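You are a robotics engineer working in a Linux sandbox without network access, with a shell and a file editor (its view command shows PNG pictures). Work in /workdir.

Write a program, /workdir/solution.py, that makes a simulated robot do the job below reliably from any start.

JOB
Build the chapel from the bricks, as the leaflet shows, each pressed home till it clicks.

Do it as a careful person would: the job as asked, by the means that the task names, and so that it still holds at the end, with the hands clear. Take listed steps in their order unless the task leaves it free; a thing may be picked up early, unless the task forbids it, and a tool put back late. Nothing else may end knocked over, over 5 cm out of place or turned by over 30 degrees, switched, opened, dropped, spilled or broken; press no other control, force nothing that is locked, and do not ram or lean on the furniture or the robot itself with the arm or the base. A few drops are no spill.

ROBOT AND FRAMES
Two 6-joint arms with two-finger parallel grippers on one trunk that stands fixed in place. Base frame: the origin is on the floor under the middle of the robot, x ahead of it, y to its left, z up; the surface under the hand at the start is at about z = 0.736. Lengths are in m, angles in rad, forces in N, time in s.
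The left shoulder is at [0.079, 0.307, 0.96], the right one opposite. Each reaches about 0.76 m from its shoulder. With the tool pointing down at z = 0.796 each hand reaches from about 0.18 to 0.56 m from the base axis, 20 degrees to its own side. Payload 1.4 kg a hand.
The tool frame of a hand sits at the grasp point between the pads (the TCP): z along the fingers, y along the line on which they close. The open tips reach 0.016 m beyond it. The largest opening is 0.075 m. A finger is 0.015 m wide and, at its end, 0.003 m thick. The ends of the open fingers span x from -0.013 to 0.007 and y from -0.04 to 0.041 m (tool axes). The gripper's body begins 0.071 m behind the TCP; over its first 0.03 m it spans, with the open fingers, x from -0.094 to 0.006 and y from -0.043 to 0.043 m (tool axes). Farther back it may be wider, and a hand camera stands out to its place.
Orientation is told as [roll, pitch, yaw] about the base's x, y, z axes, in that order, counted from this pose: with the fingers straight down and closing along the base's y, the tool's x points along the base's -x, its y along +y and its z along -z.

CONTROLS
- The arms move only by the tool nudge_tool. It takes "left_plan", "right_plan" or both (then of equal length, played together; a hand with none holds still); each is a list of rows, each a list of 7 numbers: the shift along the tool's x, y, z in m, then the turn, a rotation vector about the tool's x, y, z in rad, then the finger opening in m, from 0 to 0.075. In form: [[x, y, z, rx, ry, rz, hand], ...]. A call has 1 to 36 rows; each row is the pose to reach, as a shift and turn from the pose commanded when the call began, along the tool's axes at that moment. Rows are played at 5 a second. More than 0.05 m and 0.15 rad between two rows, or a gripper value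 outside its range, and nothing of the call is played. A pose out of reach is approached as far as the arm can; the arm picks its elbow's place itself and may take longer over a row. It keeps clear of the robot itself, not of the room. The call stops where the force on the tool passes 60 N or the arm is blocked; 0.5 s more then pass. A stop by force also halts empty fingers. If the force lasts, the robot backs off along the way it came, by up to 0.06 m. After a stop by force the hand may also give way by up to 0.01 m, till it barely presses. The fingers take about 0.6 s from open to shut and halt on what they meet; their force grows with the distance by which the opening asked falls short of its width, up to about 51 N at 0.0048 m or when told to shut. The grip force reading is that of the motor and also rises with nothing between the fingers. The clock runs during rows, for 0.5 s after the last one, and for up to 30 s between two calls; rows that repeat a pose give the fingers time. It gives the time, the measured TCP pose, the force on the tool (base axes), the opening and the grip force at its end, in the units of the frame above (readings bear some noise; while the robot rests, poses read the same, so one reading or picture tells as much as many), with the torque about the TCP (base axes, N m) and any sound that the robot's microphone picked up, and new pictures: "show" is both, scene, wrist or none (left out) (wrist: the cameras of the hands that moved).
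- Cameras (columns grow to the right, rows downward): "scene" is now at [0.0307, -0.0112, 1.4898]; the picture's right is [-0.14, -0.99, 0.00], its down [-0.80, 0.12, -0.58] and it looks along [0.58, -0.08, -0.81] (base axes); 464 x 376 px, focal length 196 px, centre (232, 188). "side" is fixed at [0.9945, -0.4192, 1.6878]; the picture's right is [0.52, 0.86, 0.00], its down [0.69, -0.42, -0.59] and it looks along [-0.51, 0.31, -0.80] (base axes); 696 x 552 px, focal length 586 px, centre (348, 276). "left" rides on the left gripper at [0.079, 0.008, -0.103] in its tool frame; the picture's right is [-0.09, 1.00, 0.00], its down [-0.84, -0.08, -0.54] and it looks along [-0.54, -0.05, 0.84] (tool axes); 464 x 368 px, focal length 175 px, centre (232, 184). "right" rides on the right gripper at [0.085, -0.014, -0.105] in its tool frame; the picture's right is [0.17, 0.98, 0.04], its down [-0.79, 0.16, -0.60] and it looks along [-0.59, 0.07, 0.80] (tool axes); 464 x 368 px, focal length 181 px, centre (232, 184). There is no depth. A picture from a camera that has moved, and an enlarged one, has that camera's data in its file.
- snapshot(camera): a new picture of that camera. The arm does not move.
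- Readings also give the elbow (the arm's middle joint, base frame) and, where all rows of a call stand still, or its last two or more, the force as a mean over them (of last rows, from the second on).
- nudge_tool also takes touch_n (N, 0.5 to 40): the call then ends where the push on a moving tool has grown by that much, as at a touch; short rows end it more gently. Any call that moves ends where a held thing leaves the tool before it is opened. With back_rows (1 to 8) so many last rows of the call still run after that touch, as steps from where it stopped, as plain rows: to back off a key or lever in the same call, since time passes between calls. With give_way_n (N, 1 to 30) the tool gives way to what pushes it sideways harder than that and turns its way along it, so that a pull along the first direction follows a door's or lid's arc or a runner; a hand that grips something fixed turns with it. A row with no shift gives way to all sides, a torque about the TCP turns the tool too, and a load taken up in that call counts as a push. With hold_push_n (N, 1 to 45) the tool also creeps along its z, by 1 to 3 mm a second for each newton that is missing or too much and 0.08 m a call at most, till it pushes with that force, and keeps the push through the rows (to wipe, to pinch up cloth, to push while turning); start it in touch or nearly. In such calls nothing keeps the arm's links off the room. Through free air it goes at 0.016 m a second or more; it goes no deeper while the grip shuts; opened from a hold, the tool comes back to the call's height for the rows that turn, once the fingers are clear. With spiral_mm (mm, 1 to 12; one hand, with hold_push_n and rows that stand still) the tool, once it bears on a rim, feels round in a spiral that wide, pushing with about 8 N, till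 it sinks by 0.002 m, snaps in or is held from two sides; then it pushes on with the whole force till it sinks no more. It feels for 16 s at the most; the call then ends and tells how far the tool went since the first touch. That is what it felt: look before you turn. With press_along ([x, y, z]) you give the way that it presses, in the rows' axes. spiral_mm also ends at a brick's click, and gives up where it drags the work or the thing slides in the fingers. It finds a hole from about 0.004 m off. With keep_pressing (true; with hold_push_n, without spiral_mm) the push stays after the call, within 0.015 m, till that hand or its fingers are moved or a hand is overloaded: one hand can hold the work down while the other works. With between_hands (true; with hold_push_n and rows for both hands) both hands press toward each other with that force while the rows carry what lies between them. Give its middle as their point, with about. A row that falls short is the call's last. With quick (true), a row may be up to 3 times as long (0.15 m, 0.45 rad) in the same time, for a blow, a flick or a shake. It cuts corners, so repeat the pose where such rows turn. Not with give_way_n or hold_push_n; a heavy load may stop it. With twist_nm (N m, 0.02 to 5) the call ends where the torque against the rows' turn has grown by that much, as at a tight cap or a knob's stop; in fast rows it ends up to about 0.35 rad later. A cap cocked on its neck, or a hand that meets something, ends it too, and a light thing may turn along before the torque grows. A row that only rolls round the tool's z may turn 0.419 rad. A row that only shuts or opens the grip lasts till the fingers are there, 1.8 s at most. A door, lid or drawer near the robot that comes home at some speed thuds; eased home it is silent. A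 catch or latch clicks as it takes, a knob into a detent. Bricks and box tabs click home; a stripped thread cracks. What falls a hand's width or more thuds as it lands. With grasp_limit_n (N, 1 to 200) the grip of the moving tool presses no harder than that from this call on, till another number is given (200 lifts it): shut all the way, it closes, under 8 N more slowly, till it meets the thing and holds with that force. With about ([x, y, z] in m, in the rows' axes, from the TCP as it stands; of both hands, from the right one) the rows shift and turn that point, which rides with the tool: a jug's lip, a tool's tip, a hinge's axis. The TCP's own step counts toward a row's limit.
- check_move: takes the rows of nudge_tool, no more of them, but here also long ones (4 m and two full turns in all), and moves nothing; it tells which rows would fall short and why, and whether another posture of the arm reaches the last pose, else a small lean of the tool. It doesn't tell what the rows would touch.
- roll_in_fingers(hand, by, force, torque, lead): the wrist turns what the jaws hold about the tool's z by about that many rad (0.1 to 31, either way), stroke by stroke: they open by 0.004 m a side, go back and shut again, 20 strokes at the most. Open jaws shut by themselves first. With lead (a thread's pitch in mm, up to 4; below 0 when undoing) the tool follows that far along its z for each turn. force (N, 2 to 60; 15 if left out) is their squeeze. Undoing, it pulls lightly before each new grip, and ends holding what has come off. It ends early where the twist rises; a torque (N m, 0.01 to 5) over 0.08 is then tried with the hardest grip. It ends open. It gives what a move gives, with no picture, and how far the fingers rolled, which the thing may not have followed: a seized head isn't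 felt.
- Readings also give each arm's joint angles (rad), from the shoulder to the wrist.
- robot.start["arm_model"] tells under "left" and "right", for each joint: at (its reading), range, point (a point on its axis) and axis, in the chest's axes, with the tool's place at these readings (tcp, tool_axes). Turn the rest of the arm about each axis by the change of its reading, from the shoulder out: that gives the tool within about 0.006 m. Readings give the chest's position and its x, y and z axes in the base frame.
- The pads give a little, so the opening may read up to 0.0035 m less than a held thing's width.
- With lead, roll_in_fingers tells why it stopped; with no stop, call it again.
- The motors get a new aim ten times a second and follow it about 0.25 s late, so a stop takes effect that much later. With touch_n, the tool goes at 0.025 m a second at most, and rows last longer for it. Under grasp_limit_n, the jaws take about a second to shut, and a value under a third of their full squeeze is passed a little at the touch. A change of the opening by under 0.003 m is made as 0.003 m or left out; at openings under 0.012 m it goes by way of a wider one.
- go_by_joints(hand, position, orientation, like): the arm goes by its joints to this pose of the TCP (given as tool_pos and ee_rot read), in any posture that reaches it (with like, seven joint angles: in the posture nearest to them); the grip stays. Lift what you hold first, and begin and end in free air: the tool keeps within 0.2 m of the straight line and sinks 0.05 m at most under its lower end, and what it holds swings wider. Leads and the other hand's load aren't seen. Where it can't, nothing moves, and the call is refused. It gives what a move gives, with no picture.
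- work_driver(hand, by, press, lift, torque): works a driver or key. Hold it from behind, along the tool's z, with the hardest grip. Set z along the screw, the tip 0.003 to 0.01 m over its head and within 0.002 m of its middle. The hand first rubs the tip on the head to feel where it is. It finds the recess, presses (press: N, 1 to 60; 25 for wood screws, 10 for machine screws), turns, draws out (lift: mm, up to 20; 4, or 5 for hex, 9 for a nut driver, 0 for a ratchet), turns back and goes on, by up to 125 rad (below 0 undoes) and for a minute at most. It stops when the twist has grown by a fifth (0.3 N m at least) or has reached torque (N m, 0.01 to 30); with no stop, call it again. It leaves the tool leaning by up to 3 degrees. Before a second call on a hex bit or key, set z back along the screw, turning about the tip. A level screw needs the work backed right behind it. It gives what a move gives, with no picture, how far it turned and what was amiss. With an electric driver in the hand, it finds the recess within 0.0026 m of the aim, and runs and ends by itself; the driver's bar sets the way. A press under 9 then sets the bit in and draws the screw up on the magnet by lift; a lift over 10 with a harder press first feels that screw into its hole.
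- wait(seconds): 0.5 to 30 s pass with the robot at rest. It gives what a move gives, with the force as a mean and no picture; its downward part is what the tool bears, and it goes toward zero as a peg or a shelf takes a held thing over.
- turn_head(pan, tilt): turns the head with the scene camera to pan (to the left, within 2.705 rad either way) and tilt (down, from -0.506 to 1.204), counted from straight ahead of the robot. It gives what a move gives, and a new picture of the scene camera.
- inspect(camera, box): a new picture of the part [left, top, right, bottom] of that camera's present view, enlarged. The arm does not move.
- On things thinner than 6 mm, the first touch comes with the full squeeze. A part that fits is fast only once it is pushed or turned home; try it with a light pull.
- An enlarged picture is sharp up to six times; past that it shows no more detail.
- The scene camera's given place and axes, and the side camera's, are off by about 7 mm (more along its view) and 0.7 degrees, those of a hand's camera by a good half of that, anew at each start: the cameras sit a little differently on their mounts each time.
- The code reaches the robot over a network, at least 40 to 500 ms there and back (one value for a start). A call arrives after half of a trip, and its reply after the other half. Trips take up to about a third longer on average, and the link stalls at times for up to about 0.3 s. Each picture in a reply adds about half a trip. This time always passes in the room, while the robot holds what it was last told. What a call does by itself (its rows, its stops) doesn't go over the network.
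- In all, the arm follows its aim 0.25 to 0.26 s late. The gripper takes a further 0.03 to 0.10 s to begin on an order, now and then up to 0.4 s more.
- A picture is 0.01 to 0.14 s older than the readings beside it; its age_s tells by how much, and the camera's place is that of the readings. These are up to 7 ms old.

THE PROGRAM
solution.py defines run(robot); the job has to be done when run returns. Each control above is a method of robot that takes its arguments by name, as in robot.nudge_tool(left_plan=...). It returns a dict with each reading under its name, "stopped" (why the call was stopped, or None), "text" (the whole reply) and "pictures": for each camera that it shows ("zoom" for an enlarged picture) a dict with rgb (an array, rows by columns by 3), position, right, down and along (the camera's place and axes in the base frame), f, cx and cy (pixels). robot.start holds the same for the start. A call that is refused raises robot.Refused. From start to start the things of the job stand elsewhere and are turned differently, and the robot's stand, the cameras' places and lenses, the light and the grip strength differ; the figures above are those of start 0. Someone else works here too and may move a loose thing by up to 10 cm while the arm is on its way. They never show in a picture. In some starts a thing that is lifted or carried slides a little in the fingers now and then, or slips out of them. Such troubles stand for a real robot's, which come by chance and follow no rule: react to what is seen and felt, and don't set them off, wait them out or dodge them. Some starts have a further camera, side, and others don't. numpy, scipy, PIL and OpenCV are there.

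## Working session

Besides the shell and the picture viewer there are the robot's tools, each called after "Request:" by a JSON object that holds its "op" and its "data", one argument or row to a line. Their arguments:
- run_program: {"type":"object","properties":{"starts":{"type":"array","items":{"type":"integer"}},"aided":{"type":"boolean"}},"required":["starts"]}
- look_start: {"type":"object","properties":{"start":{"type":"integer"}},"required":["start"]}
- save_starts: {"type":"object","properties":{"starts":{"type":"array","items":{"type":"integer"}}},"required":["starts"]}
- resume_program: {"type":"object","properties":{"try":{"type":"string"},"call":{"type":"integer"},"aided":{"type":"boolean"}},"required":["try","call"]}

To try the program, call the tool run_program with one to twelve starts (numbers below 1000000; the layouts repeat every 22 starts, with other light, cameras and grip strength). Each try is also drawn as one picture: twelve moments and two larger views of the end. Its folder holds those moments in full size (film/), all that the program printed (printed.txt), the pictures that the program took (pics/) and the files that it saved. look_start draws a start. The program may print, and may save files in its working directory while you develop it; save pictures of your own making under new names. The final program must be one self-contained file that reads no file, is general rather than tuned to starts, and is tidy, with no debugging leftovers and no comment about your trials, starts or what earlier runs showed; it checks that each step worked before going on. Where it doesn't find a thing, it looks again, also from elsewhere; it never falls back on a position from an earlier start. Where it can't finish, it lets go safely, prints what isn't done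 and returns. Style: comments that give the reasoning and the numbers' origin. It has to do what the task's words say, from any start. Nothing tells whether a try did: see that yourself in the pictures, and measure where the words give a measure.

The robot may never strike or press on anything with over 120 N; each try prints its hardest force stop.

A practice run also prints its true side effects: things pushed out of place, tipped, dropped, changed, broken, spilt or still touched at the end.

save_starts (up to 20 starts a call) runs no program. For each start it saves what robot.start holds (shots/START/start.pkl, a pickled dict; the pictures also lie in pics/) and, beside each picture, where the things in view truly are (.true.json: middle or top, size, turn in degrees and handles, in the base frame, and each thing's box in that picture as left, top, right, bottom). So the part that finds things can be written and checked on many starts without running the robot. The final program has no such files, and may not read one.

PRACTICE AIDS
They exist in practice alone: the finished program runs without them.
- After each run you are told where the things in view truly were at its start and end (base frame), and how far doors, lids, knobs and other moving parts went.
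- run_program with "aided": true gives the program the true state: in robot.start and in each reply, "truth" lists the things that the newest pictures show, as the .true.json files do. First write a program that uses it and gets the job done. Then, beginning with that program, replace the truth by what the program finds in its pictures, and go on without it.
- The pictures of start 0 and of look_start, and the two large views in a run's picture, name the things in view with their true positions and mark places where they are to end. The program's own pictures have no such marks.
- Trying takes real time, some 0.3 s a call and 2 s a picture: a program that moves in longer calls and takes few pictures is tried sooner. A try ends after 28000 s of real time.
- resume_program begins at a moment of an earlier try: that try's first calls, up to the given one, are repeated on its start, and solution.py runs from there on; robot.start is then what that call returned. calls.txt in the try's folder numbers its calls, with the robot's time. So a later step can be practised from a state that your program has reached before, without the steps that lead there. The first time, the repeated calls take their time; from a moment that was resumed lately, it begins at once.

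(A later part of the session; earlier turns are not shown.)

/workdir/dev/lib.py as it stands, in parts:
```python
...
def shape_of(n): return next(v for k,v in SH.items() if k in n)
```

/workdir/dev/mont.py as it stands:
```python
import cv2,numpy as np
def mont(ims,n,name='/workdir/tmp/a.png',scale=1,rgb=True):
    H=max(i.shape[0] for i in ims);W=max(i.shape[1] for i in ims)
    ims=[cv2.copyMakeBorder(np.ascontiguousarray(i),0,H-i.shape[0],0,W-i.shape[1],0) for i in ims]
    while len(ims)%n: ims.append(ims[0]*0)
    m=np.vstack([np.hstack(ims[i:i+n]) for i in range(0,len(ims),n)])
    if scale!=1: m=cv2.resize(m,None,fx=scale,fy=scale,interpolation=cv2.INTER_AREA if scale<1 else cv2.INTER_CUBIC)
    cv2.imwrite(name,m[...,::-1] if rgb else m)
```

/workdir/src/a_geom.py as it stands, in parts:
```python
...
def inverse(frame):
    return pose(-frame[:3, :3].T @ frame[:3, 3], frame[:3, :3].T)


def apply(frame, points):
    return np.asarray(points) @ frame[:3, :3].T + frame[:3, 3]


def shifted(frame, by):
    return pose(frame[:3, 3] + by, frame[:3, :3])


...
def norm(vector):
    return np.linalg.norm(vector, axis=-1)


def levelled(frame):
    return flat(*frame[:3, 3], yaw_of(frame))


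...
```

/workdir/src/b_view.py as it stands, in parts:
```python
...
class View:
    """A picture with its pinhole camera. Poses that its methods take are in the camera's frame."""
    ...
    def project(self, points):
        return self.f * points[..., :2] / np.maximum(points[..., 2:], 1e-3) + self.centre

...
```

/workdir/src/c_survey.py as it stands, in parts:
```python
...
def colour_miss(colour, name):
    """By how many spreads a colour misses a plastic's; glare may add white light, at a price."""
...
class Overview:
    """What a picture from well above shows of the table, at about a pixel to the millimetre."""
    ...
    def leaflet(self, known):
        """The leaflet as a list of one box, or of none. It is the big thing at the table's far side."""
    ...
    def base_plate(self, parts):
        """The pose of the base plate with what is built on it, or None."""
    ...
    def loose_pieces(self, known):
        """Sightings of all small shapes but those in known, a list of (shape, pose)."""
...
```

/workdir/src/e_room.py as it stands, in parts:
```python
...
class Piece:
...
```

```bash
cd /workdir; cat src/e_room.py
```

```text
# ---------------------------------------------------------------- keeping clear of things

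class Boxes:
    """Obstacles, each given as the pose of its middle and its half sizes."""

    def __init__(self, boxes):
        backs = np.array([inverse(frame)[:3] for frame, _ in boxes])
        self.turns, self.shifts = backs[:, :, :3].transpose(0, 2, 1), backs[:, None, :, 3]
        self.halves = np.array([half for _, half in boxes])[:, None]

    def gap(self, balls):
        """The narrowest gap to any of the balls, which are rows of middle and radius."""
        beyond = np.abs(balls[:, :3] @ self.turns + self.shifts) - self.halves
        return (norm(np.maximum(beyond, 0)) + np.minimum(beyond.max(axis=2), 0) - balls[:, 3]).min()


def box_of(shape, frame):
    return frame @ pose(UP * shape.top / 2), (*shape.half, shape.top / 2)


def carried(frame, balls):
    return np.column_stack([apply(frame, balls[:, :3]), balls[:, 3]])


def underside(shape):
    """Points all over a shape's underside, as balls of no size."""
    x, y = (np.linspace(-half, half, int(half / 0.008) + 2) for half in shape.half)
    return np.array([(u, v, 0, 0) for u in x for v in y])


# The beam that carries the arms, and the arms' feet, as far out as check_move keeps the hand from them.
ROBOT_BODY = Boxes([(pose((0, 0, 0.75)), (0.156, 0.46, 0.105))]
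                   + [(pose((SHOULDER[0], side * SHOULDER[1], 0.9)), (0.05, 0.05, 0.1)) for side in (-1, 1)])
# Balls that cover a finger (y counted from its pad) and the gripper's body; in tool axes, in mm.
FINGER_BALLS = np.array([(2, 1.5, 13, 4), (1, 3, 1, 5), (-11, 2, 1, 5), (0, 4, -13, 6), (-18, 3, -13, 6),
                         (-3, 8, -30, 10), (-26, 6, -30, 10), (-8, 13, -52, 14), (-38, 11, -52, 14),
                         (-74, 10, -64, 16)]) / 1000
GRIPPER_BALLS = np.array([(-72, -22, -86, 24), (-72, 22, -86, 24), (-16, -22, -86, 24), (-16, 22, -86, 24),
                          (-44, 0, -115, 36), (-44, 0, -165, 42), (20, 0, -130, 12), (55, 0, -125, 12)]) / 1000


def hand_balls(arm, opening):
    """The fingers, the gripper and its camera, whose housing lies 2 cm behind the lens; in tool axes."""
    finger = FINGER_BALLS + (0, opening / 2, 0, 0)
    return np.vstack([finger, finger * (1, -1, 1, 1), GRIPPER_BALLS, (*apply(arm.mount, (0, 0, -0.02)), 0.019)])


def clearance(arm, joints, hand, boxes):
    """How clear the arm is, at these joint angles, of the boxes and of the robot's own body."""
    tool, axes = chain(arm.side, joints + arm.error[:6])
    elbow, pitch, wrist = (axes[joint][0] for joint in (2, 3, 4))
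    links = [wrist + 0.05 * axes[4][1], wrist - 0.05 * axes[4][1]] + [pitch + (elbow - pitch) * k / 4 for k in range(4)]
    balls = np.vstack([carried(tool, hand), np.column_stack([links, np.full(6, 0.04)])])
    # The robot guards its body by the readings, not by where the hand truly is.
    own = ROBOT_BODY.gap(carried(chain(arm.side, joints)[0], hand)) - 0.006
    return min(boxes.gap(balls + (*arm.error[6:], 0)), own)


def fits(arm, tool, opening, boxes, margin=0.006):
    return arm.reaches(tool) and clearance(arm, arm.joints_for(tool), hand_balls(arm, opening), boxes) > margin


def drawn_in(arm, tool, by):
    """The pose moved toward the arm's own axis."""
    return shifted(tool, -by * arm.outward(tool[:3, 3]))


def find_route(arm, goal, hand, boxes, table):
    """Joint angles that lead up, across and down to goal; as low and short as is clear. Or None."""
    ends = (arm.tool, goal)
    lowest = [(carried(end, hand)[:, 2] - hand[:, 3]).min() - table for end in ends]
    first, last = arm.joints, arm.joints_for(goal)
    # Under way the hand strays up to a centimetre from its path; at the ends it may be closer to things.
    at_ends = [min(clearance(arm, joints, hand, boxes) - 0.003, 0.012) for joints in (first, last)]
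    for height, pull in sorted(product(np.arange(0.02, 0.27, 0.02), (0, 0.07, 0.14)), key=sum):
        corners = []
        for end, low in zip(ends, lowest):
            raised = shifted(end, UP * max(height - low, 0))
            options = (drawn_in(arm, raised, by) for by in np.arange(pull, 0.3, 0.02))
            corners.append(next((arm.joints_for(tool) for tool in options if arm.reaches(tool, 0.002)), None))
        if corners[0] is None or corners[1] is None:
            continue
        legs = ((corners[0], corners[1], 0.016), (first, corners[0], at_ends[0]), (last, corners[1], at_ends[1]))
        if all(clearance(arm, a + (b - a) * share, hand, boxes) > margin for a, b, margin in legs
               for share in np.linspace(1, 0, 2 + int(np.abs(b - a).max() / 0.04))):
            # A corner is given twice, or the arm, which trails its aim, would cut it.
            return [corners[0]] * 2 + [corners[1]] * 2 + [last]
    return None


# ---------------------------------------------------------------- how to hold things

# hand is the tool's pose in the piece's frame; width is what the fingers shut on, opening what they come with.
Grasp = namedtuple('Grasp', 'hand width opening lean')
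LOOK_HEIGHT = 0.04     # from this far above a grasp the open fingers clear the loose bricks
HOVER_HEIGHT = 0.034   # a brick held this far above its place clears the studs of its neighbour
PRESS_LIMIT = 46       # the task gives 38 N as the most that a push fit takes; the friction eats some
# Leaning the hand outward lengthens the reach; standing it up keeps its camera off the robot's body.
CARRY_LEANS = (UPRIGHT, *np.radians([25, 0, 33, -12, 40, 45, 50]))


def hand_pose(tip, heading, lean=UPRIGHT, twist=0):
    """The tool's pose with the fingertips at tip, leaning toward heading, the way its camera looks."""
    return (flat(*tip, heading) @ pose(turn=(0, -lean, 0)) @ pose(turn=(0, 0, twist))
            @ pose(turn=FINGERS_DOWN) @ pose(-TIP))


def grasps_of(shape, lean=UPRIGHT, crosswise=False):
    """The ways to hold a piece by its long sides; with crosswise, by its ends too."""
    if shape is BASE:
        # Too wide for the hand, so it is pinched by two studs that lie diagonally about its middle.
        across = np.sqrt(2) * PITCH
        return [Grasp(flat(0, 0, THIN, heading) @ hand_pose((-0.0015, 0, 0.0005), 0, lean),
                      across + 2 * STUD_RADIUS, 2 * across - 0.0035, lean) for heading in np.pi / 4 * np.arange(1, 8, 2)]
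    grasps = []
    for quarter in range(4):
        length, width = shape.half[::-1] if quarter % 2 else shape.half
        if width <= length or crosswise and not shape.sloped:
            # The pads bear about 2 mm beyond the fingertips. The tips stay above the studs beside the piece's place.
            middle = np.array([0.004 * shape.sloped, 0, 0.009 if shape.height > THIN else 0.0022])
            reach = -0.002 if lean < 0.7 else min(0.010 - length, 0.0)   # at full stretch, take the near end
            hand = flat(*middle, quarter * np.pi / 2) @ hand_pose((reach, 0, 0), 0, lean)
            grasps.append(Grasp(hand, 2 * width, min(2 * width + 0.02, WIDEST), lean))
    return grasps


def can_take(arm, frame, grasp, boxes):
    tool = frame @ grasp.hand
    return all(fits(arm, shifted(tool, UP * lift), grasp.opening, boxes) for lift in (0, LOOK_HEIGHT))


def can_build(arm, place, grasp):
    """Whether the arm can hover over a place and press on it, with aims that then lie far beneath the tool."""
    tool = place @ grasp.hand
    if not (arm.reaches(tool, 0.01) and arm.reaches(shifted(tool, UP * HOVER_HEIGHT), 0.006)):
        return False
    joints, hand = arm.joints_for(tool), hand_balls(arm, grasp.width + 0.016)
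    pressing = joints + arm.pushing(-UP * PRESS_LIMIT, place[:3, 3], joints)
    return all(ROBOT_BODY.gap(carried(chain(arm.side, angles)[0], hand)) > 0.015 for angles in (joints, pressing))


def same_places(step):
    """A step's place on the base plate, in each turn that looks the same."""
    return [step.slot @ flat(0, 0, 0, turn) for turn in np.arange(0, 2 * np.pi - 0.1, step.shape.period)]


# ---------------------------------------------------------------- the table and what to move where

class Piece:
    def __init__(self, shape, colour, frame):
        self.shape, self.colour, self.frame = shape, colour, frame
        self.name = f'{colour} {shape.name}'


class Room:
    """What is known of the table, and the plans that follow from it."""

    def __init__(self, arms):
        self.arms = arms
        self.table = None      # its height
        self.outline = None    # its corners
        self.leaflet = []      # as a box, if one is seen
        self.plate = None      # the base plate, as a Piece
        self.loose = []
        self.built = 0         # how many of the chapel's pieces are home

    def boxes(self, without=(), site=None, built=None):
        """The obstacles; with site and built, as they will be when the chapel stands there, that far built."""
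        boxes = [box_of(piece.shape, piece.frame) for piece in self.loose if piece not in without]
        if self.plate not in without:
            site = self.plate.frame if site is None else site
            boxes += [box_of(shape, site @ slot) for shape, slot in chapel_parts(self.built if built is None else built)]
        # The table itself is set 12 mm low, as the fingertips have to come right down to it.
        return Boxes(boxes + self.leaflet + [(pose((0.5, 0, self.table - 0.112)), (1, 1, 0.1))])

    def queue(self):
        """For each step still to do, the loose piece that it will use, or None. The nearest to the plate go first."""
        spare = sorted(self.loose, key=lambda piece: piece.rank)
        pieces = []
        for shape, colour, _ in CHAPEL[self.built:]:
            pieces.append(next((p for p in spare if (p.shape, p.colour) == (shape, colour) and p not in pieces), None))
        return pieces

    def direct(self, frame, step, site, boxes):
        """The ways, as (effort, arm, grasp, slot), to take a piece that lies at frame and press it home."""
        for arm, grasp in product(self.arms, grasps_of(step.shape)):
            if arm.radius(frame[:3, 3]) < 0.56 and can_take(arm, frame, grasp, boxes):
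                for slot in same_places(step):
                    if can_build(arm, site @ slot, grasp):
                        rolls = [abs(arm.joints_for(at @ grasp.hand)[5]) for at in (frame, site @ slot)]
                        yield 0.3 * rolls[0] + rolls[1] + 5 * arm.radius(site[:3, 3]), arm, grasp, slot

    def at_its_turn(self, piece, site):
        """The step that a piece is for, and the obstacles as they will be then."""
        queue = self.queue()
        turn = queue.index(piece)
        return CHAPEL[self.built + turn], self.boxes(queue[:turn + 1], site, self.built + turn)

    def is_handy(self, piece, site):
        step, boxes = self.at_its_turn(piece, site)
        return any(self.direct(piece.frame, step, site, boxes))

    def holds(self, piece, frame, boxes):
        """The ways, as (arm, grasp), to take a piece that lies at frame just to carry it; the most upright first."""
        arms = sorted(self.arms, key=lambda arm: arm.radius(frame[:3, 3]))
        for lean, arm in product(CARRY_LEANS, arms):
            for grasp in sorted(grasps_of(piece.shape, lean, True), key=lambda grasp: grasp.width):
                if arm.radius(frame[:3, 3]) < 0.74 and can_take(arm, frame, grasp, boxes):
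                    yield arm, grasp

    def free_spots(self, piece, site):
        """Places on the table with room about them, the best for setting this piece down first."""
        spots = np.array(list(product(np.arange(0.24, 0.58, 0.02), np.arange(-0.64, 0.65, 0.02), [self.table])))
        spots = spots[[cv2.pointPolygonTest(self.outline, (x, y), True) > 0.08 for x, y, _ in spots]]
        room = np.min([norm(spots - other.frame[:3, 3]) - other.shape.radius for other in self.loose if other is not piece]
                      + [off_plate(frame, spots) - 0.01 for frame in (site, self.plate.frame)], axis=0) - piece.shape.radius
        radius = np.min([arm.radius(spots) for arm in self.arms], axis=0)
        cost = (norm(spots - piece.frame[:3, 3]) + 5 * np.maximum(0.05 - room, 0)
                + 2 * np.maximum(0.17 - norm(spots - site[:3, 3]), 0) + 2 * np.maximum(np.abs(radius - 0.38) - 0.07, 0))
        return spots[[k for k in np.argsort(cost) if room[k] > 0.022 and 0.24 < radius[k] < 0.51]]

    def detour(self, piece, site):
        """(arm, grasp, pose) that carries a piece to where it is handy for building; None if there is none."""
        now = self.boxes([piece])
        step, then = self.at_its_turn(piece, site)
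        holds = list(islice(self.holds(piece, piece.frame, now), 5))
        builders = [arm for arm in self.arms if any(can_build(arm, site @ slot, grasp) for slot in same_places(step)
                                                    for grasp in grasps_of(step.shape))]
        spots = [spot for spot in self.free_spots(piece, site) if any(arm.radius(spot) < 0.51 for arm in builders)]
        for spot, (arm, grasp), swing in product(spots[:60], holds, np.radians([0, 40, -40, 80, -80])):
            heading = np.arctan2(*arm.outward(spot)[1::-1]) + swing
            frame = flat(*spot, heading - np.arctan2(-grasp.hand[0, 1], grasp.hand[1, 1]))
            # The piece will not come down just there, so the spot has to serve a little off as well.
            if can_take(arm, frame, grasp, now) and all(any(self.direct(frame @ off, step, site, then)) for off in ASTRAY):
                return arm, grasp, frame
        return None

    def in_the_way(self, site):
        return [piece for piece in self.loose
                if off_plate(site, np.pad(footprint(piece.shape, piece.frame), ((0, 0), (0, 1)))).min() < 0.016]

    def suits(self, site):
        """Whether one arm or the other can do each of the remaining steps with the base plate at site."""
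        return all(any(can_build(arm, site @ slot, grasp) for arm in self.arms for slot in same_places(step)
                       for grasp in grasps_of(step.shape)) for step in CHAPEL[self.built:][::-1])

    def plate_carry(self, site):
        """(arm, grasp) that carries the base plate to site, once that is cleared; None if there is none."""
        boxes = self.boxes([self.plate] + self.in_the_way(site))
        return next((hold for hold in self.holds(self.plate, self.plate.frame, boxes) if can_take(hold[0], site, hold[1], boxes)), None)

    def choose_site(self):
        """Where to build: well within reach, if possible of both arms, with the fewest pieces to carry twice."""
        here, wanted = self.plate.frame, [piece for piece in self.queue() if piece]
        grid = list(product(np.arange(0.3, 0.5, 0.01), np.arange(-0.4, 0.41, 0.02), np.radians(np.arange(-180, 0, 15))))
        x, y, yaw = np.array([(*here[:2, 3], yaw_of(here))] + grid).T
        middle, along = np.column_stack([x, y, 0 * x + self.table]), np.column_stack([np.cos(yaw), np.sin(yaw), 0 * x])
        across = np.cross(UP, along)
        # The hand reaches 0.53 m from its arm's axis at the foot of the wall, and 0.47 m over the cross.
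        ends = [middle + PITCH * (across + sign * 2.5 * along) for sign in (-1, 1)]
        serves = [(np.maximum(*map(arm.radius, ends)) < 0.505) & (np.abs(arm.radius(middle) - 0.36) < 0.09) for arm in self.arms]
        cost = np.where(np.any(serves, axis=0), 2 * norm(middle - here[:3, 3]) + 1.5 * (np.arange(len(x)) > 0), np.inf)
        for piece in self.loose:
            offsets = np.pad(footprint(piece.shape, piece.frame), ((0, 0), (0, 1)))[:, None] - middle
            beyond = [np.abs((offsets * axis).sum(axis=2)) - half for axis, half in zip((along, across), BASE.half)]
            blocks = np.maximum(*beyond).min(axis=0) < 0.017
            blocks[0] = False
            if piece in wanted:
                near = np.any([served & (arm.radius(piece.frame[:3, 3]) < 0.53) for arm, served in zip(self.arms, serves)], axis=0)
                crowded = norm(middle - piece.frame[:3, 3]) < 0.07 + 0.005 * wanted.index(piece)
                cost += np.where(blocks | ~near, 1, 0.5 * crowded)
            else:
                cost[blocks] = np.inf   # spare bricks stay where they are
        # A wall that runs toward the arm is the easiest to fit bricks to; handing pieces over takes room.
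        cost += sum(served * 0.7 * norm(np.cross(along, arm.outward(middle))) for arm, served in zip(self.arms, serves))
        cost += 2 * ~np.all(serves, axis=0)
        for k in np.argsort(cost)[:400]:
            site = flat(*middle[k], yaw[k])
            if np.isfinite(cost[k]) and (self.suits(site) if k == 0 else
                                         all(self.suits(site @ off) for off in ASTRAY) and self.plate_carry(site)):
                return site
        return None


# How far from its aim a thing may come to lie when it is set down.
ASTRAY = (flat(0.005, 0.005, 0, 0.06), flat(-0.005, -0.005, 0, -0.06))


def off_plate(site, points):
    """How far points lie outside the base plate's outline, if it were at site."""
    return (np.abs(apply(inverse(site), points)[:, :2]) - BASE.half).max(axis=1)
```

```bash
cd /workdir; cat dev/expbase.py dev/exp3.py dev/exp2.py dev/rec.py dev/lib.py solution.py; cat tmp/t6.py
```

```text
def hand_pose(tip,heading,lean=UPRIGHT):
    return pose(tip,(0,0,heading))@pose(turn=(0,-lean,0))@pose(turn=FINGERS_DOWN)@pose(-TIP)
def survey(robot):
    c=robot.turn_head(pan=0,tilt=0.95)['pictures']['scene']; k=c['f']/1000
    tiles=[robot.inspect(camera='scene',box=[232+(u-232)*k,188+(v-188)*k,232+(u+232)*k,188+(v+188)*k])['pictures']['zoom'] for v in (-55,313) for u in (-684,-228,228,684)]
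    return mosaic(tiles)
N=[0]
def shot(view,items,tag):
    img=None
    for parts,F,bl in items:
        back=inverse(F); rows=visible_edges(parts,back[:3,3],0.0012,[(s,back@o,m) for s,o,m in bl]); img=draw(view,rows,F,img)
    N[0]+=1; cv2.imwrite(f'd{N[0]:03d}_{tag}.jpg',img[...,::-1])
def draw(v,rows,frame,img=None,s=2,col=(255,255,0)):
    if img is None: img=cv2.resize(v.rgb,None,fx=s,fy=s,interpolation=cv2.INTER_CUBIC)
    _,px,_=v.lay(rows,frame)
    for u,w in (px+0.5)*s-0.5:
        if 0<=u<img.shape[1]-1 and 0<=w<img.shape[0]-1: img[int(round(w)),int(round(u))]=col
    return img
def best_heading(arm,tip,yaw,period):
    hs=[yaw+k*period for k in range(int(round(2*np.pi/period)))]
    return min(hs,key=lambda h:abs(arm.joints_for(hand_pose(tip,h))[5]))
def route(arm,tool,high):
    now=arm.tool
    up=lambda T:shifted(T,UP*max(0,high-T[2,3]))
    return [arm.joints_for(up(now)),arm.joints_for(up(tool))]
def wide_locate(view,parts,F,radius,bl,tilts=((0,0),)):
    best=(F,0)
    for t in tilts:
        G,q=locate(view,parts,F@pose(turn=(*t,0)),radius,(.02,.02,.02,.1,.1,.1),turns=np.radians([-6,-3,0,3,6]),lifts=(-.01,0,.01),blinds=bl)
        if q>best[1]: best=(G,q)
        if q>0.85: break
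    for _ in range(3):
        old=best
        for dx,dy in ((1,0),(-1,0),(0,1),(0,-1)):
            G,q=locate(view,parts,old[0]@pose((dx*PITCH,dy*PITCH,0)),0.002,(.02,.02,.02,.1,.1,.1),blinds=bl,keep=1)
            if q>best[1]: best=(G,q)
        if best is old: break
    return best
def six(F): return np.r_[F[:3,3]*1000,np.degrees(turn_of(F))].round(1)
def truth_pose(t): return flat(t['centre'][0],t['centre'][1],t['foot_top_z'][0],np.radians(t['yaw']))

class Bench:
    def __init__(s,robot):
        np.set_printoptions(precision=1,suppress=True,linewidth=170)
        s.TR=robot.start['truth']; s.plate=plate=truth_pose(s.TR[0]); s.Z=plate[2,3]
        s.arm=arm=Arm(robot,'right' if plate[1,3]<0 else 'left')
        s.other=o=Arm(robot,'left' if arm.side<0 else 'right'); robot.go_by_joints(hand=o.name,position=[0.12,o.side*0.57,1.0],orientation=[0,0,o.side*1.35])
        s.parts=[(BASE,np.eye(4))]; s.used=[]
        s.calibrate(arm)
    def calibrate(s,arm):
        plate=s.plate
        az=np.arctan2(plate[1,3]-.3*arm.side,plate[0,3]-.06)
        arm.jump(arm.joints_for(hand_pose(plate[:3,3]+UP*.13,az))); arm.wait(1)
        assert arm.find_own_fingers()
        for dh in (0,-arm.side*.7):
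            arm.play([arm.joints_for(hand_pose(plate[:3,3]+UP*.11,az+dh))]*3)
            v=arm.look(plate[:3,3],.1); F,q=wide_locate(v,s.parts,inverse(arm.camera)@plate,.045,arm.blinds(),((0,0),(.05,0),(-.05,0),(0,.05),(0,-.05)))
            arm.learn(F,plate,[.004,.004,.002,.006,.006,.01])
    def pick(s,key,depth=.008):
        arm=s.arm; Z=s.Z
        SH={'two-by-two brick':B22,'two-by-three brick':B23,'two-by-four brick':B24,'one-by-two':B12,'one-by-four':B14,'tile':TILE,'building plate':PLATE,'sloped':SLOPE}
        shape=s.shape=SH[key]
        t=min([t for t in s.TR if key in t['name'] and t not in s.used and t['centre'][1]*arm.side>0.05],key=lambda t:abs(norm(np.array(t['centre'][:2])-[.06,.3*arm.side])-.4)); s.used.append(t)
        P=truth_pose(t); one=s.one=[(shape,np.eye(4))]; s.w=2*shape.half[1]
        h=best_heading(arm,P[:3,3],yaw_of(P),min(shape.period,np.pi)); P=flat(*P[:3,3],h)
        T=hand_pose(P[:3,3]+UP*.05,h)
        arm.play(route(arm,T,Z+.1)+[arm.joints_for(T)]*3,WIDEST)
        v=arm.look(P[:3,3],.05); F,q=wide_locate(v,one,inverse(arm.camera)@P,.02,arm.blinds())
        arm.learn(F,P,[.004,.004,.002,.02,.02,.02]); P=arm.camera@F; P=flat(*P[:3,3],yaw_of(P))
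        for k in range(2):
            T=hand_pose(P[:3,3]+UP*(depth+.015*(k==0)),yaw_of(P)); arm.ease_onto(T,UP*.015,s.w+.024)
            v=arm.look(P[:3,3]+UP*.01,.04); F,q=locate(v,one,inverse(arm.camera)@P,.005,(.005,)*3+(.05,)*3,blinds=arm.blinds())
            P=arm.camera@F; P=flat(*P[:3,3],yaw_of(P))
        arm.grip(0); arm.play([arm.joints_for(shifted(arm.tool,UP*.06))]*2)
        v=arm.look(arm.tool[:3,3],.04); s.H,q=locate(v,one,F,.005,(.005,)*3+(.08,)*3,blinds=arm.blinds(s.w)); print('held',t['name'],round(q,2),six(arm.mount@s.H@pose(turn=FINGERS_DOWN)))
    def aim_slot(s,slot):
        hh=best_heading(s.arm,(s.plate@slot)[:3,3],yaw_of(s.plate),np.pi)
        s.slot=slot@flat(0,0,0,np.pi) if abs(wrap(hh-yaw_of(s.plate)))>1 else slot
        T=s.want(pose(UP*.02)); s.arm.ease_onto(T,UP*.01,before=route(s.arm,T,s.Z+.1)); s.see(.007)
    def want(s,off): return s.plate@s.slot@off@inverse(s.arm.mount@s.H)
    def see(s,rad=.005,tag=None):
        arm=s.arm
        v=arm.look(arm.tool[:3,3],.045); s.H,qh=locate(v,s.one,s.H,.003,(.003,)*3+(.05,)*3,blinds=arm.blinds(s.w),keep=1)
        bl=arm.blinds(s.w)+[(s.shape,s.H,.001)]
        F,q=locate(v,s.parts,inverse(arm.camera)@s.plate,rad,(.005,)*3+(.05,)*3,blinds=bl,keep=2); old=s.plate; s.plate=arm.camera@F
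        s.rel=inverse(F@s.slot)@s.H; s.q=(qh,q); s.moved=six(inverse(old)@s.plate)
        if tag: shot(v,[(s.one,s.H,arm.blinds(s.w)),(s.parts,F,bl)],tag)
        return np.r_[s.rel[:3,3]*1000,np.degrees(turn_of(s.rel))]
def go(robot):
    b=Bench(robot); arm=b.arm; rng=np.random.default_rng(0); L=[]
    h=best_heading(arm,b.plate[:3,3],yaw_of(b.plate),np.pi)
    def see():
        v=arm.look(arm.tool[:3,3],.05); F,q=locate(v,b.parts,inverse(arm.camera)@b.plate,.005,(.005,)*3+(.05,)*3,blinds=arm.blinds(),keep=2); return arm.camera@F
    T=hand_pose(b.plate[:3,3]+UP*.03,h); arm.ease_onto(T,UP*.015,.042); b.plate=see()
    q0=arm.joints.copy(); way=np.array([1,1,1,-1,1,1.]); run=arm.joints_for(T)-arm.joints_for(shifted(T,UP*.02)); print('run',run*1e3,q0)
    def rec(tag): L.append((tag,arm.aim.copy(),arm.joints.copy(),np.array(arm.reply[arm.name+'_joint angles']),inverse(b.plate)@see(),arm.tool))
    for js in ((3,),(2,),(0,),(4,)):
        m=np.zeros(6); m[list(js)]=1; base=arm.joints.copy()
        for k in range(8):
            end=q0+way*arm.USUAL_LAG+(k>=4)*(k-3)*.002*way
            arm.play([np.where(m,end-way*s*(.03+2*arm.USUAL_LAG),base) for s in (1,1,.6,.3,.1,0,0)]); rec(f'j{js[0]+1}')
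    base=arm.joints.copy(); lag=arm.USUAL_LAG*np.sign(run)*[0,1,1,1,0,0]
    for name,dz,sh in (('v20',.02,(1,1,.7,.4,.15,0,0)),('v40',.04,(1,1,.6,.3,.1,0,0))):
        T1=arm.tool_at(base)
        for k in range(8):
            arm.play([arm.joints_for(shifted(T1,UP*dz*s))+lag*(1 if i>1 else -1) for i,s in enumerate(sh)]); rec(name)
    base=arm.joints.copy()
    for k in range(8):
        arm.play([base+np.eye(6)[1]*x for x in (-.045,-.045,-.045,-.01,.015,.025,.025)]); rec('j2')
    pickle.dump((L,b.plate,arm.side),open('L.pkl','wb')); robot.log.clear()
def go(robot):
    b=Bench(robot); arm=b.arm
    for n,(key,slot) in enumerate((('two-by-two brick',flat(0,0,THIN,0)),('two-by-three brick',flat(.024,.032,THIN,0)),('two-by-four brick',flat(0,-.032,THIN,0)))):
        b.pick(key); b.aim_slot(slot)
        off=([.003,.003],[.0012,-.0008],[-.0008,.0008])[n]
        for k in range(2): T=b.want(pose((*off,.0065))); arm.ease_onto(T,UP*.01); e0=b.see()
        r=arm.carry_on(-UP*.005,rows=3); print('touch',b.see(),r[arm.name+'_wrist_force'])
        if n==0:
            base=arm.aim.copy(); pt=(b.plate@b.slot)[:3,3]
            for fz in (1,7):
                for d in ((1,0),(-1,0),(0,1),(0,-1)):
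                    for amp in (2,):
                        lat=b.plate[:3,:3]@(*d,0)
                        dq=arm.joints_for(shifted(arm.tool,lat*.003))-arm.joints
                        r=arm.play([arm.joints+dq+arm.lag(np.sign(dq))*np.minimum(1,np.abs(dq)/.003)*[1,0,1,1,1,0]+arm.lag(np.ones(6))*[0,1,0,0,0,0]+arm.pushing(-UP*fz+lat*fz*.2,pt)]*3)
                        print(fz,d,b.see(),'plate moved',b.moved,r[arm.name+'_wrist_force'],extra(r))
            arm.play([arm.joints_for(shifted(arm.tool,UP*.025))])
            for k in range(2): T=b.want(pose((.001,.001,.0065))); arm.ease_onto(T,UP*.01); e0=b.see()
            r=arm.carry_on(-UP*.004,rows=3); print('touch',b.see(),r[arm.name+'_wrist_force'])
        t0=r['t']
        r=arm.note(robot.nudge_tool(**{arm.name+'_plan':[[0,0,0,0,0,0,0]]*5},hold_push_n=15,spiral_mm=3,press_along=(arm.tool[:3,:3].T@-UP).tolist())); arm.aim=None
        print('spiral',round(r['t']-t0,1),b.see(.007,'sp'),'plate moved',b.moved,r[arm.name+'_wrist_force'],extra(r))
        r=arm.note(robot.nudge_tool(**{arm.name+'_plan':[[0,0,0,0,0,0,0.04]]*2})); print('open',b.see(),r[arm.name+'_wrist_force'],extra(r)); arm.opening=.04
        arm.jump(arm.joints_for(shifted(arm.tool,UP*.05))); b.parts.append((b.shape,b.slot))
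import pickle, numpy as np, time
class Rec:
    """wraps robot, logs every call and reply"""
    def __init__(s,robot):
        s._r=robot; s.start=robot.start; s.Refused=robot.Refused; s.log=[('start',{},robot.start)]
    def __getattr__(s,n):
        f=getattr(s._r,n)
        def g(**k):
            r=f(**k); s.log.append((n,k,r)); return r
        return g
    def save(s,name='log.pkl'): pickle.dump(s.log,open(name,'wb'))
def extra(r):
    keys=('t:','left_','right_','chest','head ','right joints','left joints')
    return ' | '.join(l for l in r['text'].split('\n') if not l.startswith(keys))
import glob,sys,pickle
sys.path.insert(0,'/workdir/dev')
for _f in sorted(glob.glob('/workdir/src/*.py')): exec(compile(open(_f).read(),_f,'exec'),globals())
from mont import mont
np.set_printoptions(precision=4,suppress=True,linewidth=170)
def draw(v,rows,frame,img=None,s=2,col=(255,255,0)):
    if img is None: img=cv2.resize(v.rgb,None,fx=s,fy=s,interpolation=cv2.INTER_CUBIC)
    _,px,_=v.lay(rows,frame)
    for u,w in (px+0.5)*s-0.5:
        if 0<=u<img.shape[1]-1 and 0<=w<img.shape[0]-1: img[int(round(w)),int(round(u))]=col
    return img
def truth_pose(t): return flat(t['centre'][0],t['centre'][1],t['foot_top_z'][0],np.radians(t['yaw']))
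SH={'base plate':BASE,'building tile':TILE,'building plate':PLATE,'sloped':SLOPE,'two-by-two':B22,'two-by-three':B23,'two-by-four':B24,'one-by-two':B12,'one-by-four':B14}
def shape_of(n): return next(v for k,v in SH.items() if k in n)
import glob, sys
sys.path.insert(0,'/workdir/dev')
from rec import *
for _f in sorted(glob.glob('/workdir/src/*.py'))+['/workdir/dev/expbase.py','/workdir/dev/exp3.py']: exec(compile(open(_f).read(),_f,'exec'),globals())
def run(robot):
    robot=Rec(robot)
    try: go(robot)
    finally: robot.save()
import sys; sys.path.insert(0,'dev')
from lib import *
S=pickle.load(open('tmp/surveys.pkl','rb')); ims=[];out={}
for n in sorted(S):
    pic,TR=S[n]; v=View(pic)
    ov=Overview(pic,v.frame,0.741); B=ov.base_plate([(BASE,np.eye(4))]); ov.table=B[2,3]; L=ov.leaflet([(BASE,B)])
    found=ov.loose_pieces([(BASE,B)])
    foot=L[0][0]@pose((-.1,0,-.16))
    print(n,len(found),'dz %.4f'%(B[2,3]-TR[0]['foot_top_z'][0]),B[:2,3]-TR[0]['centre'][:2],'leaflet',foot[:2,3].round(2),round(np.degrees(yaw_of(foot))),round(L[0][1][1],2))
    out[n]=dict(plate=B,table=ov.table,outline=ov.outline,leaflet=L,found=[(s.shape.name,s.frame,s.colour) for s in found])
pickle.dump(out,open('tmp/maps.pkl','wb'))
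```

View /workdir/start0/pics/000_side.png

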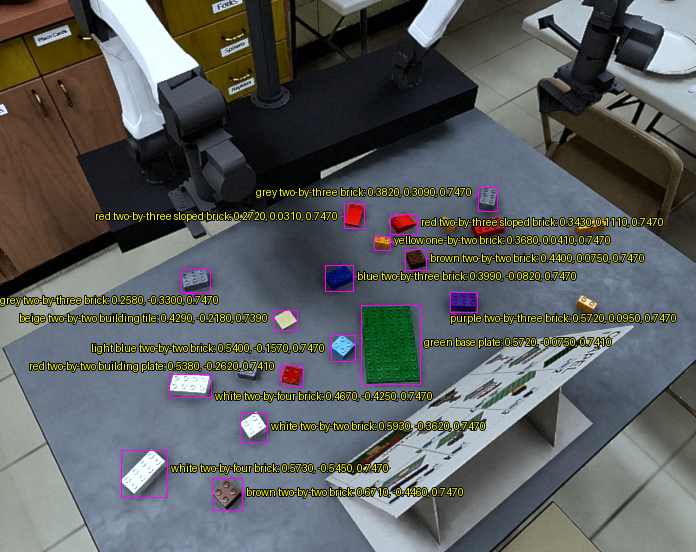

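```bash
cd /workdir; ls runs runs/018* tmp pics | head -100; cat runs/018_start2/printed.txt | head -30; python3 -c "
import pickle
S=pickle.load(open('tmp/surveys.pkl','rb'))
for t in S[0][1]: print(t)
" | cut -c1-260
```

```text
pics:

runs:
003_start0
004_start11
005_start2
006_start1
006_start11
006_start13
006_start16
006_start3
006_start4
006_start6
006_start8
007_start10
007_start15
007_start9
008_start2
008_start4
009_start2
010_start9
011_start16
011_start9
012_start16
012_start9
013_start17
013_start4
014_start0
014_start12
014_start14
014_start17
014_start18
014_start19
014_start2
014_start20
014_start21
014_start5
014_start7
015_start0
016_start0
017_start2
017_start21
018_start14
018_start2

runs/018_start14:
L.pkl
calls.txt
film
film.png
log.pkl
pics
printed.txt
solution.py

runs/018_start2:
L.pkl
calls.txt
film
film.png
log.pkl
pics
printed.txt
solution.py

tmp:
a.png
b.png
cal.pkl
cal.py
f.py
f2.py
f3.py
f4.py
fing.pkl
found.pkl
h.py
j.py
j2.py
k.py
k2.py
l.py
m.py
m0.png
m1.png
m2.png
maps.pkl
o.py
o2.py
r.py
r2.py
reg.py
reg2.py
st2.py
stat.py
surveys.pkl
t.py
t2.py
t3.py
t4.py
run [  0.   30.4  29.5 -59.9   0.    0. ] [-0.6  0.8  1.4  0.8  1.8  0.8]
{'name': 'green base plate', 'centre': [0.572, -0.075, 0.741], 'size': [0.16, 0.096, 0.011], 'yaw': -28.0, 'tilt': 0, 'foot_top_z': [0.736, 0.746]}
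{'name': 'beige two-by-two building tile', 'centre': [0.429, -0.218, 0.739], 'size': [0.032, 0.032, 0.006], 'yaw': 3.0, 'tilt': 0, 'foot_top_z': [0.736, 0.742]}
{'name': 'brown two-by-two brick', 'centre': [0.44, 0.075, 0.747], 'size': [0.032, 0.032, 0.023], 'yaw': 77.0, 'tilt': 0, 'foot_top_z': [0.736, 0.759]}
{'name': 'grey two-by-three brick', 'centre': [0.382, 0.309, 0.747], 'size': [0.048, 0.032, 0.023], 'yaw': -48.0, 'tilt': 0, 'foot_top_z': [0.736, 0.759]}
{'name': 'grey two-by-three brick', 'centre': [0.258, -0.33, 0.747], 'size': [0.048, 0.032, 0.023], 'yaw': -103.0, 'tilt': 0, 'foot_top_z': [0.736, 0.759]}
{'name': 'blue two-by-three brick', 'centre': [0.399, -0.082, 0.747], 'size': [0.048, 0.032, 0.023], 'yaw': 89.0, 'tilt': 0, 'foot_top_z': [0.736, 0.759]}
{'name': 'brown two-by-two brick', 'centre': [0.671, -0.446, 0.747], 'size': [0.032, 0.032, 0.023], 'yaw': -164.0, 'tilt': 0, 'foot_top_z': [0.736, 0.759]}
{'name': 'purple two-by-three brick', 'centre': [0.572, 0.095, 0.747], 'size': [0.048, 0.032, 0.023], 'yaw': 56.0, 'tilt': 0, 'foot_top_z': [0.736, 0.759]}
{'name': 'white two-by-four brick', 'centre': [0.467, -0.425, 0.747], 'size': [0.064, 0.032, 0.023], 'yaw': -125.0, 'tilt': 0, 'foot_top_z': [0.736, 0.759]}
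{'name': 'white two-by-four brick', 'centre': [0.573, -0.545, 0.747], 'size': [0.064, 0.032, 0.023], 'yaw': -68.0, 'tilt': 0, 'foot_top_z': [0.736, 0.759]}
{'name': 'red two-by-three sloped brick', 'centre': [0.343, 0.111, 0.747], 'size': [0.048, 0.032, 0.023], 'yaw': 89.0, 'tilt': 0, 'foot_top_z': [0.736, 0.759]}
{'name': 'white two-by-two brick', 'centre': [0.593, -0.362, 0.747], 'size': [0.032, 0.032, 0.023], 'yaw': 6.0, 'tilt': 0, 'foot_top_z': [0.736, 0.759]}
{'name': 'red two-by-three sloped brick', 'centre': [0.272, 0.031, 0.747], 'size': [0.048, 0.032, 0.023], 'yaw': -46.0, 'tilt': 0, 'foot_top_z': [0.736, 0.759]}
{'name': 'light blue two-by-two brick', 'centre': [0.54, -0.157, 0.747], 'size': [0.032, 0.032, 0.023], 'yaw': 18.0, 'tilt': 0, 'foot_top_z': [0.736, 0.759]}
{'name': 'red two-by-two building plate', 'centre': [0.538, -0.262, 0.741], 'size': [0.032, 0.032, 0.011], 'yaw': -134.0, 'tilt': 0, 'foot_top_z': [0.736, 0.746]}
{'name': 'yellow one-by-two brick', 'centre': [0.368, 0.041, 0.747], 'size': [0.032, 0.016, 0.023], 'yaw': -133.0, 'tilt': 0, 'foot_top_z': [0.736, 0.759]}
```

```bash
cd /workdir; cat > tmp/q.py <<'E'
import sys; sys.path.insert(0,'dev')
from lib import *
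np.set_printoptions(precision=2,suppress=True,linewidth=170)
for r in ('018_start14','018_start2'):
    L,plate,side=pickle.load(open(f'runs/{r}/L.pkl','rb'))
    tags=[]
    for t in L:
        if t[0] not in tags: tags.append(t[0])
    for tag in tags:
        P=np.array([inverse(t[4])[:3,3] for t in L if t[0]==tag]); T=[t for t in L if t[0]==tag]
        W=np.array([ (plate@inverse(t[4])@inverse(plate)@t[5])[:3,3] for t in T])
        print(r,tag,'read',(np.array([t[2] for t in T])-T[0][2]).std(0)*1e3)
        seen=np.array([(inverse(plate@t[4])@t[5])[:3,3] for t in T]); print('    ',((seen-seen[0])*1e3).T[0],((seen-seen[0])*1e3).T[1],((seen-seen[0])*1e3).T[2])
E
python3 tmp/q.py
cat > tmp/q2.py <<'E'
import sys; sys.path.insert(0,'dev')
from lib import *
np.set_printoptions(precision=1,suppress=True,linewidth=170)
S=pickle.load(open('tmp/surveys.pkl','rb')); M=pickle.load(open('tmp/maps.pkl','rb'))
for n in sorted(S):
    pic,TR=S[n]; m=M[n]; eye=np.array(pic['position']); out=[]
    for T in (m['table'],0.741):
        E=[];Z=[]
        for t in TR[1:]:
            c=[f for s,f,_ in m['found'] if s==shape_of(t['name']).name]
            if not c: continue
            p=np.array([eye+(f[:3,3]-eye)*(T-eye[2])/(f[2,3]-eye[2]) for f in c]); k=norm(p[:,:2]-t['centre'][:2]).argmin()
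            E.append(p[k,:2]-t['centre'][:2]); Z.append(c[k][2,3]-m['table'])
        E=np.array(E)*1e3; out.append((E.mean(0),norm(E-E.mean(0)).max().round(1)))
    print(n,'plate',np.array(TR[0]['centre'][:2])*1e3,TR[0]['yaw'],'true',TR[0]['foot_top_z'][0],'fit %.3f'%m['table'],out,round(np.median(Z)*1e3,1))
E
python3 tmp/q2.py
```

```text
018_start14 j4 read [0.97 0.31 0.58 3.41 0.78 0.94]
     [ 0.    0.35 -0.03  0.6   0.04  0.39 -0.05 -0.44] [ 0.    0.83 -0.07  1.32  0.04  0.88 -0.1  -0.95] [ 0.   -0.04  0.    0.02  0.02 -0.   -0.02 -0.04]
018_start14 j3 read [1.42 0.54 4.42 1.28 0.66 1.09]
     [ 0.   -1.61  0.46  0.94  0.69  0.45  0.66  0.35] [ 0.   -3.71  1.14  2.26  1.7   1.06  1.57  0.79] [ 0.    1.92 -0.34 -0.76 -0.5  -0.27 -0.47 -0.44]
018_start14 j1 read [2.49 0.46 0.65 0.22 0.08 0.62]
     [0.   0.19 0.5  0.53 0.8  1.51 1.73 1.88] [ 0.   -0.1  -0.18 -0.19 -0.32 -0.67 -0.73 -0.82] [ 0.    0.    0.01  0.03  0.   -0.03  0.03 -0.02]
018_start14 j5 read [1.36 0.5  0.53 1.09 3.58 1.06]
     [ 0.   -0.35 -0.52 -0.27 -0.47 -0.84 -1.2  -1.68] [0.   0.16 0.25 0.16 0.23 0.41 0.57 0.79] [0.   0.04 0.05 0.05 0.05 0.09 0.05 0.09]
018_start14 v20 read [0.97 2.86 5.37 5.57 0.23 0.74]
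     [ 0.   -0.46  0.05 -0.08 -0.78 -0.57 -0.69 -0.77] [ 0.   -1.18  0.13 -0.23 -1.91 -1.38 -1.65 -1.88] [0.   1.37 0.25 0.28 1.87 0.99 0.42 0.47]
018_start14 v40 read [0.97 2.25 3.71 5.87 0.9  0.67]
     [ 0.    0.45 -0.57 -0.1  -0.54 -0.15 -0.05 -0.04] [ 0.    1.22 -1.26 -0.19 -1.26 -0.32 -0.13 -0.03] [ 0.   -1.35  0.16  1.16 -0.05  0.43 -1.25 -2.33]
018_start14 j2 read [1.18 2.89 0.97 1.03 0.73 0.69]
     [0.   0.48 0.22 0.04 0.34 0.38 0.3  0.66] [0.   1.23 0.66 0.06 0.87 0.95 0.78 1.36] [ 0.   -1.9  -1.08 -0.08 -1.33 -1.49 -1.22 -2.13]
018_start2 j4 read [0.22 0.53 1.08 6.91 0.35 0.53]
     [ 0.    1.59  1.72  1.92  1.21 -0.16 -0.97 -1.12] [ 0.    2.06  1.76  2.04  1.73 -0.46 -0.78 -1.17] [ 0.   -0.09  0.16  0.01 -0.18  0.27 -0.13  0.17]
018_start2 j3 read [0.46 0.48 5.72 0.88 0.37 0.47]
     [ 0.   -0.    0.22 -1.54  1.1   1.81  1.8   2.78] [ 0.    0.    0.1  -1.48  0.97  2.21  2.34  2.99] [ 0.    0.1  -0.09  1.08 -0.76 -2.09 -2.36 -2.45]
018_start2 j1 read [3.2  0.22 0.71 0.77 0.27 0.51]
     [0.   0.33 0.13 0.14 0.98 1.68 2.24 2.81] [ 0.   -0.44 -0.15 -0.13 -0.97 -1.59 -2.09 -2.63] [ 0.   -0.16 -0.21 -0.09 -0.13  0.08 -0.03 -0.09]
018_start2 j5 read [0.43 0.28 0.47 0.58 3.01 0.54]
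     [ 0.    0.21  0.14  0.12 -0.07 -0.41 -0.61 -0.66] [ 0.   -0.22 -0.19 -0.21  0.05  0.4   0.65  0.55] [ 0.    0.01 -0.15 -0.16  0.04 -0.12  0.02  0.01]
018_start2 v20 read [0.51 1.43 0.79 2.48 0.58 0.66]
     [ 0.    0.47 -0.19  0.22 -0.06  2.16  0.25 -0.02] [ 0.    0.56  0.02  0.49  0.27  2.31  0.45 -0.31] [ 0.    0.5   0.04 -0.14  0.87 -1.2   0.52  0.96]
018_start2 v40 read [0.66 2.27 3.55 2.95 0.79 0.91]
     [0.   1.47 0.12 0.1  0.08 0.14 0.22 0.44] [ 0.    1.65 -0.07 -0.12 -0.07 -0.04 -0.09  0.38] [ 0.   -2.23 -0.59  0.87  0.33  0.22  0.05 -0.12]
018_start2 j2 read [0.78 1.99 1.12 1.26 0.97 0.8 ]
     [ 0.    0.31  0.2  -0.15  0.08  0.11  0.02  0.06] [ 0.    0.64  0.58 -0.21  0.22  0.2   0.21  0.21] [ 0.   -2.18 -2.02  0.96 -0.65 -0.57 -0.68 -0.66]
0 plate [572. -75.] -28.0 true 0.736 fit 0.720 [(array([-3.4,  3.9]), np.float64(3.7)), (array([-15.1,   7.8]), np.float64(13.1))] -0.4
1 plate [509. -40.] -104.0 true 0.738 fit 0.737 [(array([ 4.7, -7. ]), np.float64(4.0)), (array([ 2.3, -6.3]), np.float64(3.4))] -0.8
2 plate [422.  15.] 93.0 true 0.746 fit 0.749 [(array([-15.1,  12. ]), np.float64(3.7)), (array([-10.7,  12.2]), np.float64(8.3))] -0.7
3 plate [ 504. -147.] 100.0 true 0.732 fit 0.737 [(array([12.5, -8.6]), np.float64(3.2)), (array([10.2, -8.3]), np.float64(3.9))] -0.7
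4 plate [375. 171.] 162.0 true 0.735 fit 0.733 [(array([-0.6, -8. ]), np.float64(2.8)), (array([-6.3, -9. ]), np.float64(6.3))] -0.6
5 plate [462. -58.] 164.0 true 0.747 fit 0.744 [(array([-2.4, -3.1]), np.float64(1.5)), (array([-0.3, -3. ]), np.float64(3.4))] -0.5
6 plate [322. -58.] -136.0 true 0.743 fit 0.739 [(array([-6. , -3.9]), np.float64(3.4)), (array([-7.1, -4. ]), np.float64(3.6))] -0.8
7 plate [498.  95.] 74.0 true 0.749 fit 0.754 [(array([-4.3,  0.7]), np.float64(3.7)), (array([3.7, 2.7]), np.float64(9.1))] -0.7
8 plate [ 536. -143.] 99.0 true 0.741 fit 0.745 [(array([ 5. , 17.1]), np.float64(8.6)), (array([ 7.6, 16.5]), np.float64(10.2))] -0.1
9 plate [348. -49.] -143.0 true 0.733 fit 0.728 [(array([-4.2, -5.4]), np.float64(3.8)), (array([-11.1,  -2.1]), np.float64(10.9))] -0.7
10 plate [457. -40.] 95.0 true 0.741 fit 0.728 [(array([-9.4, -2.6]), np.float64(1.6)), (array([-16.9,  -2.7]), np.float64(7.1))] -0.8
11 plate [624. -23.] 116.0 true 0.75 fit 0.753 [(array([-1.7, -4.6]), np.float64(5.6)), (array([ 6.5, -6.5]), np.float64(11.3))] -0.2
12 plate [505.  18.] 141.0 true 0.732 fit 0.734 [(array([ 5.7, -5.7]), np.float64(3.8)), (array([ 1.4, -5.7]), np.float64(3.3))] -0.5
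13 plate [607.  58.] -177.0 true 0.741 fit 0.730 [(array([-4.9,  6.8]), np.float64(2.7)), (array([-11.3,   7.3]), np.float64(6.9))] -0.6
14 plate [ 293. -137.] 148.0 true 0.744 fit 0.749 [(array([-1.3, -1.8]), np.float64(2.2)), (array([ 3.5, -2.5]), np.float64(5.7))] -0.6
15 plate [464. -41.] 66.0 true 0.732 fit 0.724 [(array([ 0.8, -8.1]), np.float64(3.7)), (array([-9.4, -5.8]), np.float64(9.9))] -1.0
16 plate [344. -69.] -118.0 true 0.745 fit 0.741 [(array([6. , 0.7]), np.float64(11.8)), (array([6. , 0.7]), np.float64(11.8))] -0.6
17 plate [442. -87.] -100.0 true 0.74 fit 0.709 [(array([15. ,  3.5]), np.float64(1.3)), (array([-5.1,  8.1]), np.float64(18.6))] -0.1
18 plate [ 593. -120.] 163.0 true 0.736 fit 0.736 [(array([-7. , 13.3]), np.float64(7.7)), (array([-9.4, 14.6]), np.float64(9.7))] -1.3
19 plate [ 523. -159.] -28.0 true 0.737 fit 0.741 [(array([1.2, 1.4]), np.float64(2.5)), (array([1.3, 1.3]), np.float64(2.4))] -0.5
20 plate [453. -31.] 74.0 true 0.743 fit 0.737 [(array([ 7. , -8.5]), np.float64(5.6)), (array([ 4.7, -8. ]), np.float64(6.8))] -0.7
21 plate [463. -53.] 116.0 true 0.734 fit 0.748 [(array([-4.2, -4.7]), np.float64(2.5)), (array([-0.4, -4.5]), np.float64(5.8))] -0.7
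```

```bash
cd /workdir; python3 - <<'E'
import re
s=open('src/e_room.py').read()
s=s.replace('''        """For each step still to do, the loose piece that it will use, or None. The nearest to the plate go first."""
        spare = sorted(self.loose, key=lambda piece: piece.rank)
        pieces = []
        for shape, colour, _ in CHAPEL[self.built:]:
            pieces.append(next((p for p in spare if (p.shape, p.colour) == (shape, colour) and p not in pieces), None))
''','''        """For each step still to do, the loose piece that it will use, or None."""
        pieces = []
        for shape, colour, _ in CHAPEL[self.built:]:
            pieces.append(next((p for p in self.loose if (p.shape, p.colour) == (shape, colour) and p not in pieces), None))
''')
s=s.replace('''class Room:
''','''def named(sightings, stock):
    """Pieces from sightings; stock lists the (shape, colour) that should be there, and each is given out once."""
    misses = np.array([[colour_miss(seen.colour, colour) ** 2 - 30 * seen.quality if seen.shape is shape else 1e6
                        for shape, colour in stock] for seen in sightings]).reshape(-1, len(stock))
    return [Piece(*stock[b], levelled(sightings[a].frame)) for a, b in zip(*linear_sum_assignment(misses)) if misses[a, b] < 60]


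class Room:
''')
open('src/e_room.py','w').write(s)
E
cat > tmp/t6.py <<'E'
import sys; sys.path.insert(0,'dev')
from lib import *
S=pickle.load(open('tmp/surveys.pkl','rb')); ims=[];out={}
for n in sorted(S):
    pic,TR=S[n]; v=View(pic)
    ov=Overview(pic,v.frame,0.74); B=ov.base_plate([(BASE,np.eye(4))]); lift=UP*(0.74-B[2,3]); B=levelled(shifted(B,lift))
    ov=Overview(pic,shifted(v.frame,lift),0.74); L=ov.leaflet([(BASE,B)])
    found=ov.loose_pieces([(BASE,B)])
    P=named(found,[s[:2] for s in CHAPEL]+list(SPARES))
    bad=[]
    off=np.array(TR[0]['centre'][:2])-B[:2,3]
    for t in TR[1:]:
        p=min(P,key=lambda p:norm(p.frame[:2,3]+off-t['centre'][:2]))
        if p.shape is not shape_of(t['name']) or not t['name'].startswith(p.colour) or norm(p.frame[:2,3]+off-t['centre'][:2])>.02: bad.append((t['name'],t['centre'],p.name))
    print(n,len(found),len(P),bad,'worst colour %.1f'%max(min(colour_miss(s.colour,c) for c in STOCK[s.shape]) for s in found))
    out[n]=dict(plate=B,outline=ov.outline,leaflet=L,found=[(p.shape.name,p.colour,p.frame) for p in P])
pickle.dump(out,open('tmp/maps.pkl','wb'))
E
time python3 tmp/t6.py
```

```text
0 20 20 [] worst colour 3.4
1 20 20 [] worst colour 1.7
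2 20 20 [] worst colour 1.8
3 20 20 [] worst colour 2.5
4 20 20 [] worst colour 3.4
5 20 20 [] worst colour 1.5
6 20 20 [] worst colour 2.1
7 20 20 [] worst colour 4.1
8 20 20 [] worst colour 2.2
9 20 20 [] worst colour 2.4
10 20 20 [] worst colour 2.4
11 20 20 [] worst colour 1.9
12 19 19 [('beige two-by-two building tile', [0.664, 0.031, 0.735], 'white 2x2 brick')] worst colour 1.8
13 20 20 [] worst colour 2.8
14 20 20 [] worst colour 3.0
15 20 20 [] worst colour 1.9
16 20 20 [] worst colour 1.7
17 20 20 [] worst colour 3.0
18 20 20 [] worst colour 1.8
19 20 20 [] worst colour 2.2
20 20 20 [] worst colour 2.4
21 20 20 [] worst colour 2.7
real	1m50.464s
user	1m49.328s
sys	0m1.163s
```

```bash
cd /workdir; cat > tmp/q3.py <<'E'
import sys; sys.path.insert(0,'dev')
from lib import *
S=pickle.load(open('tmp/surveys.pkl','rb'))
pic,TR=S[12]; v=View(pic)
ov=Overview(pic,v.frame,0.734); B=ov.base_plate([(BASE,np.eye(4))]); L=ov.leaflet([(BASE,B)])
u,w=v.project(apply(inverse(v.frame),[.664,.031,.735])).astype(int)
a=pic['rgb'][w-80:w+80,u-120:u+120]; b=np.repeat((ov.things[w-80:w+80,u-120:u+120]*255).astype(np.uint8)[...,None],3,2)
cv2.imwrite('tmp/a.png',cv2.resize(np.hstack([a,b]),None,fx=2,fy=2)[...,::-1])
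E
python3 tmp/q3.py
```

```text
(no output)
```

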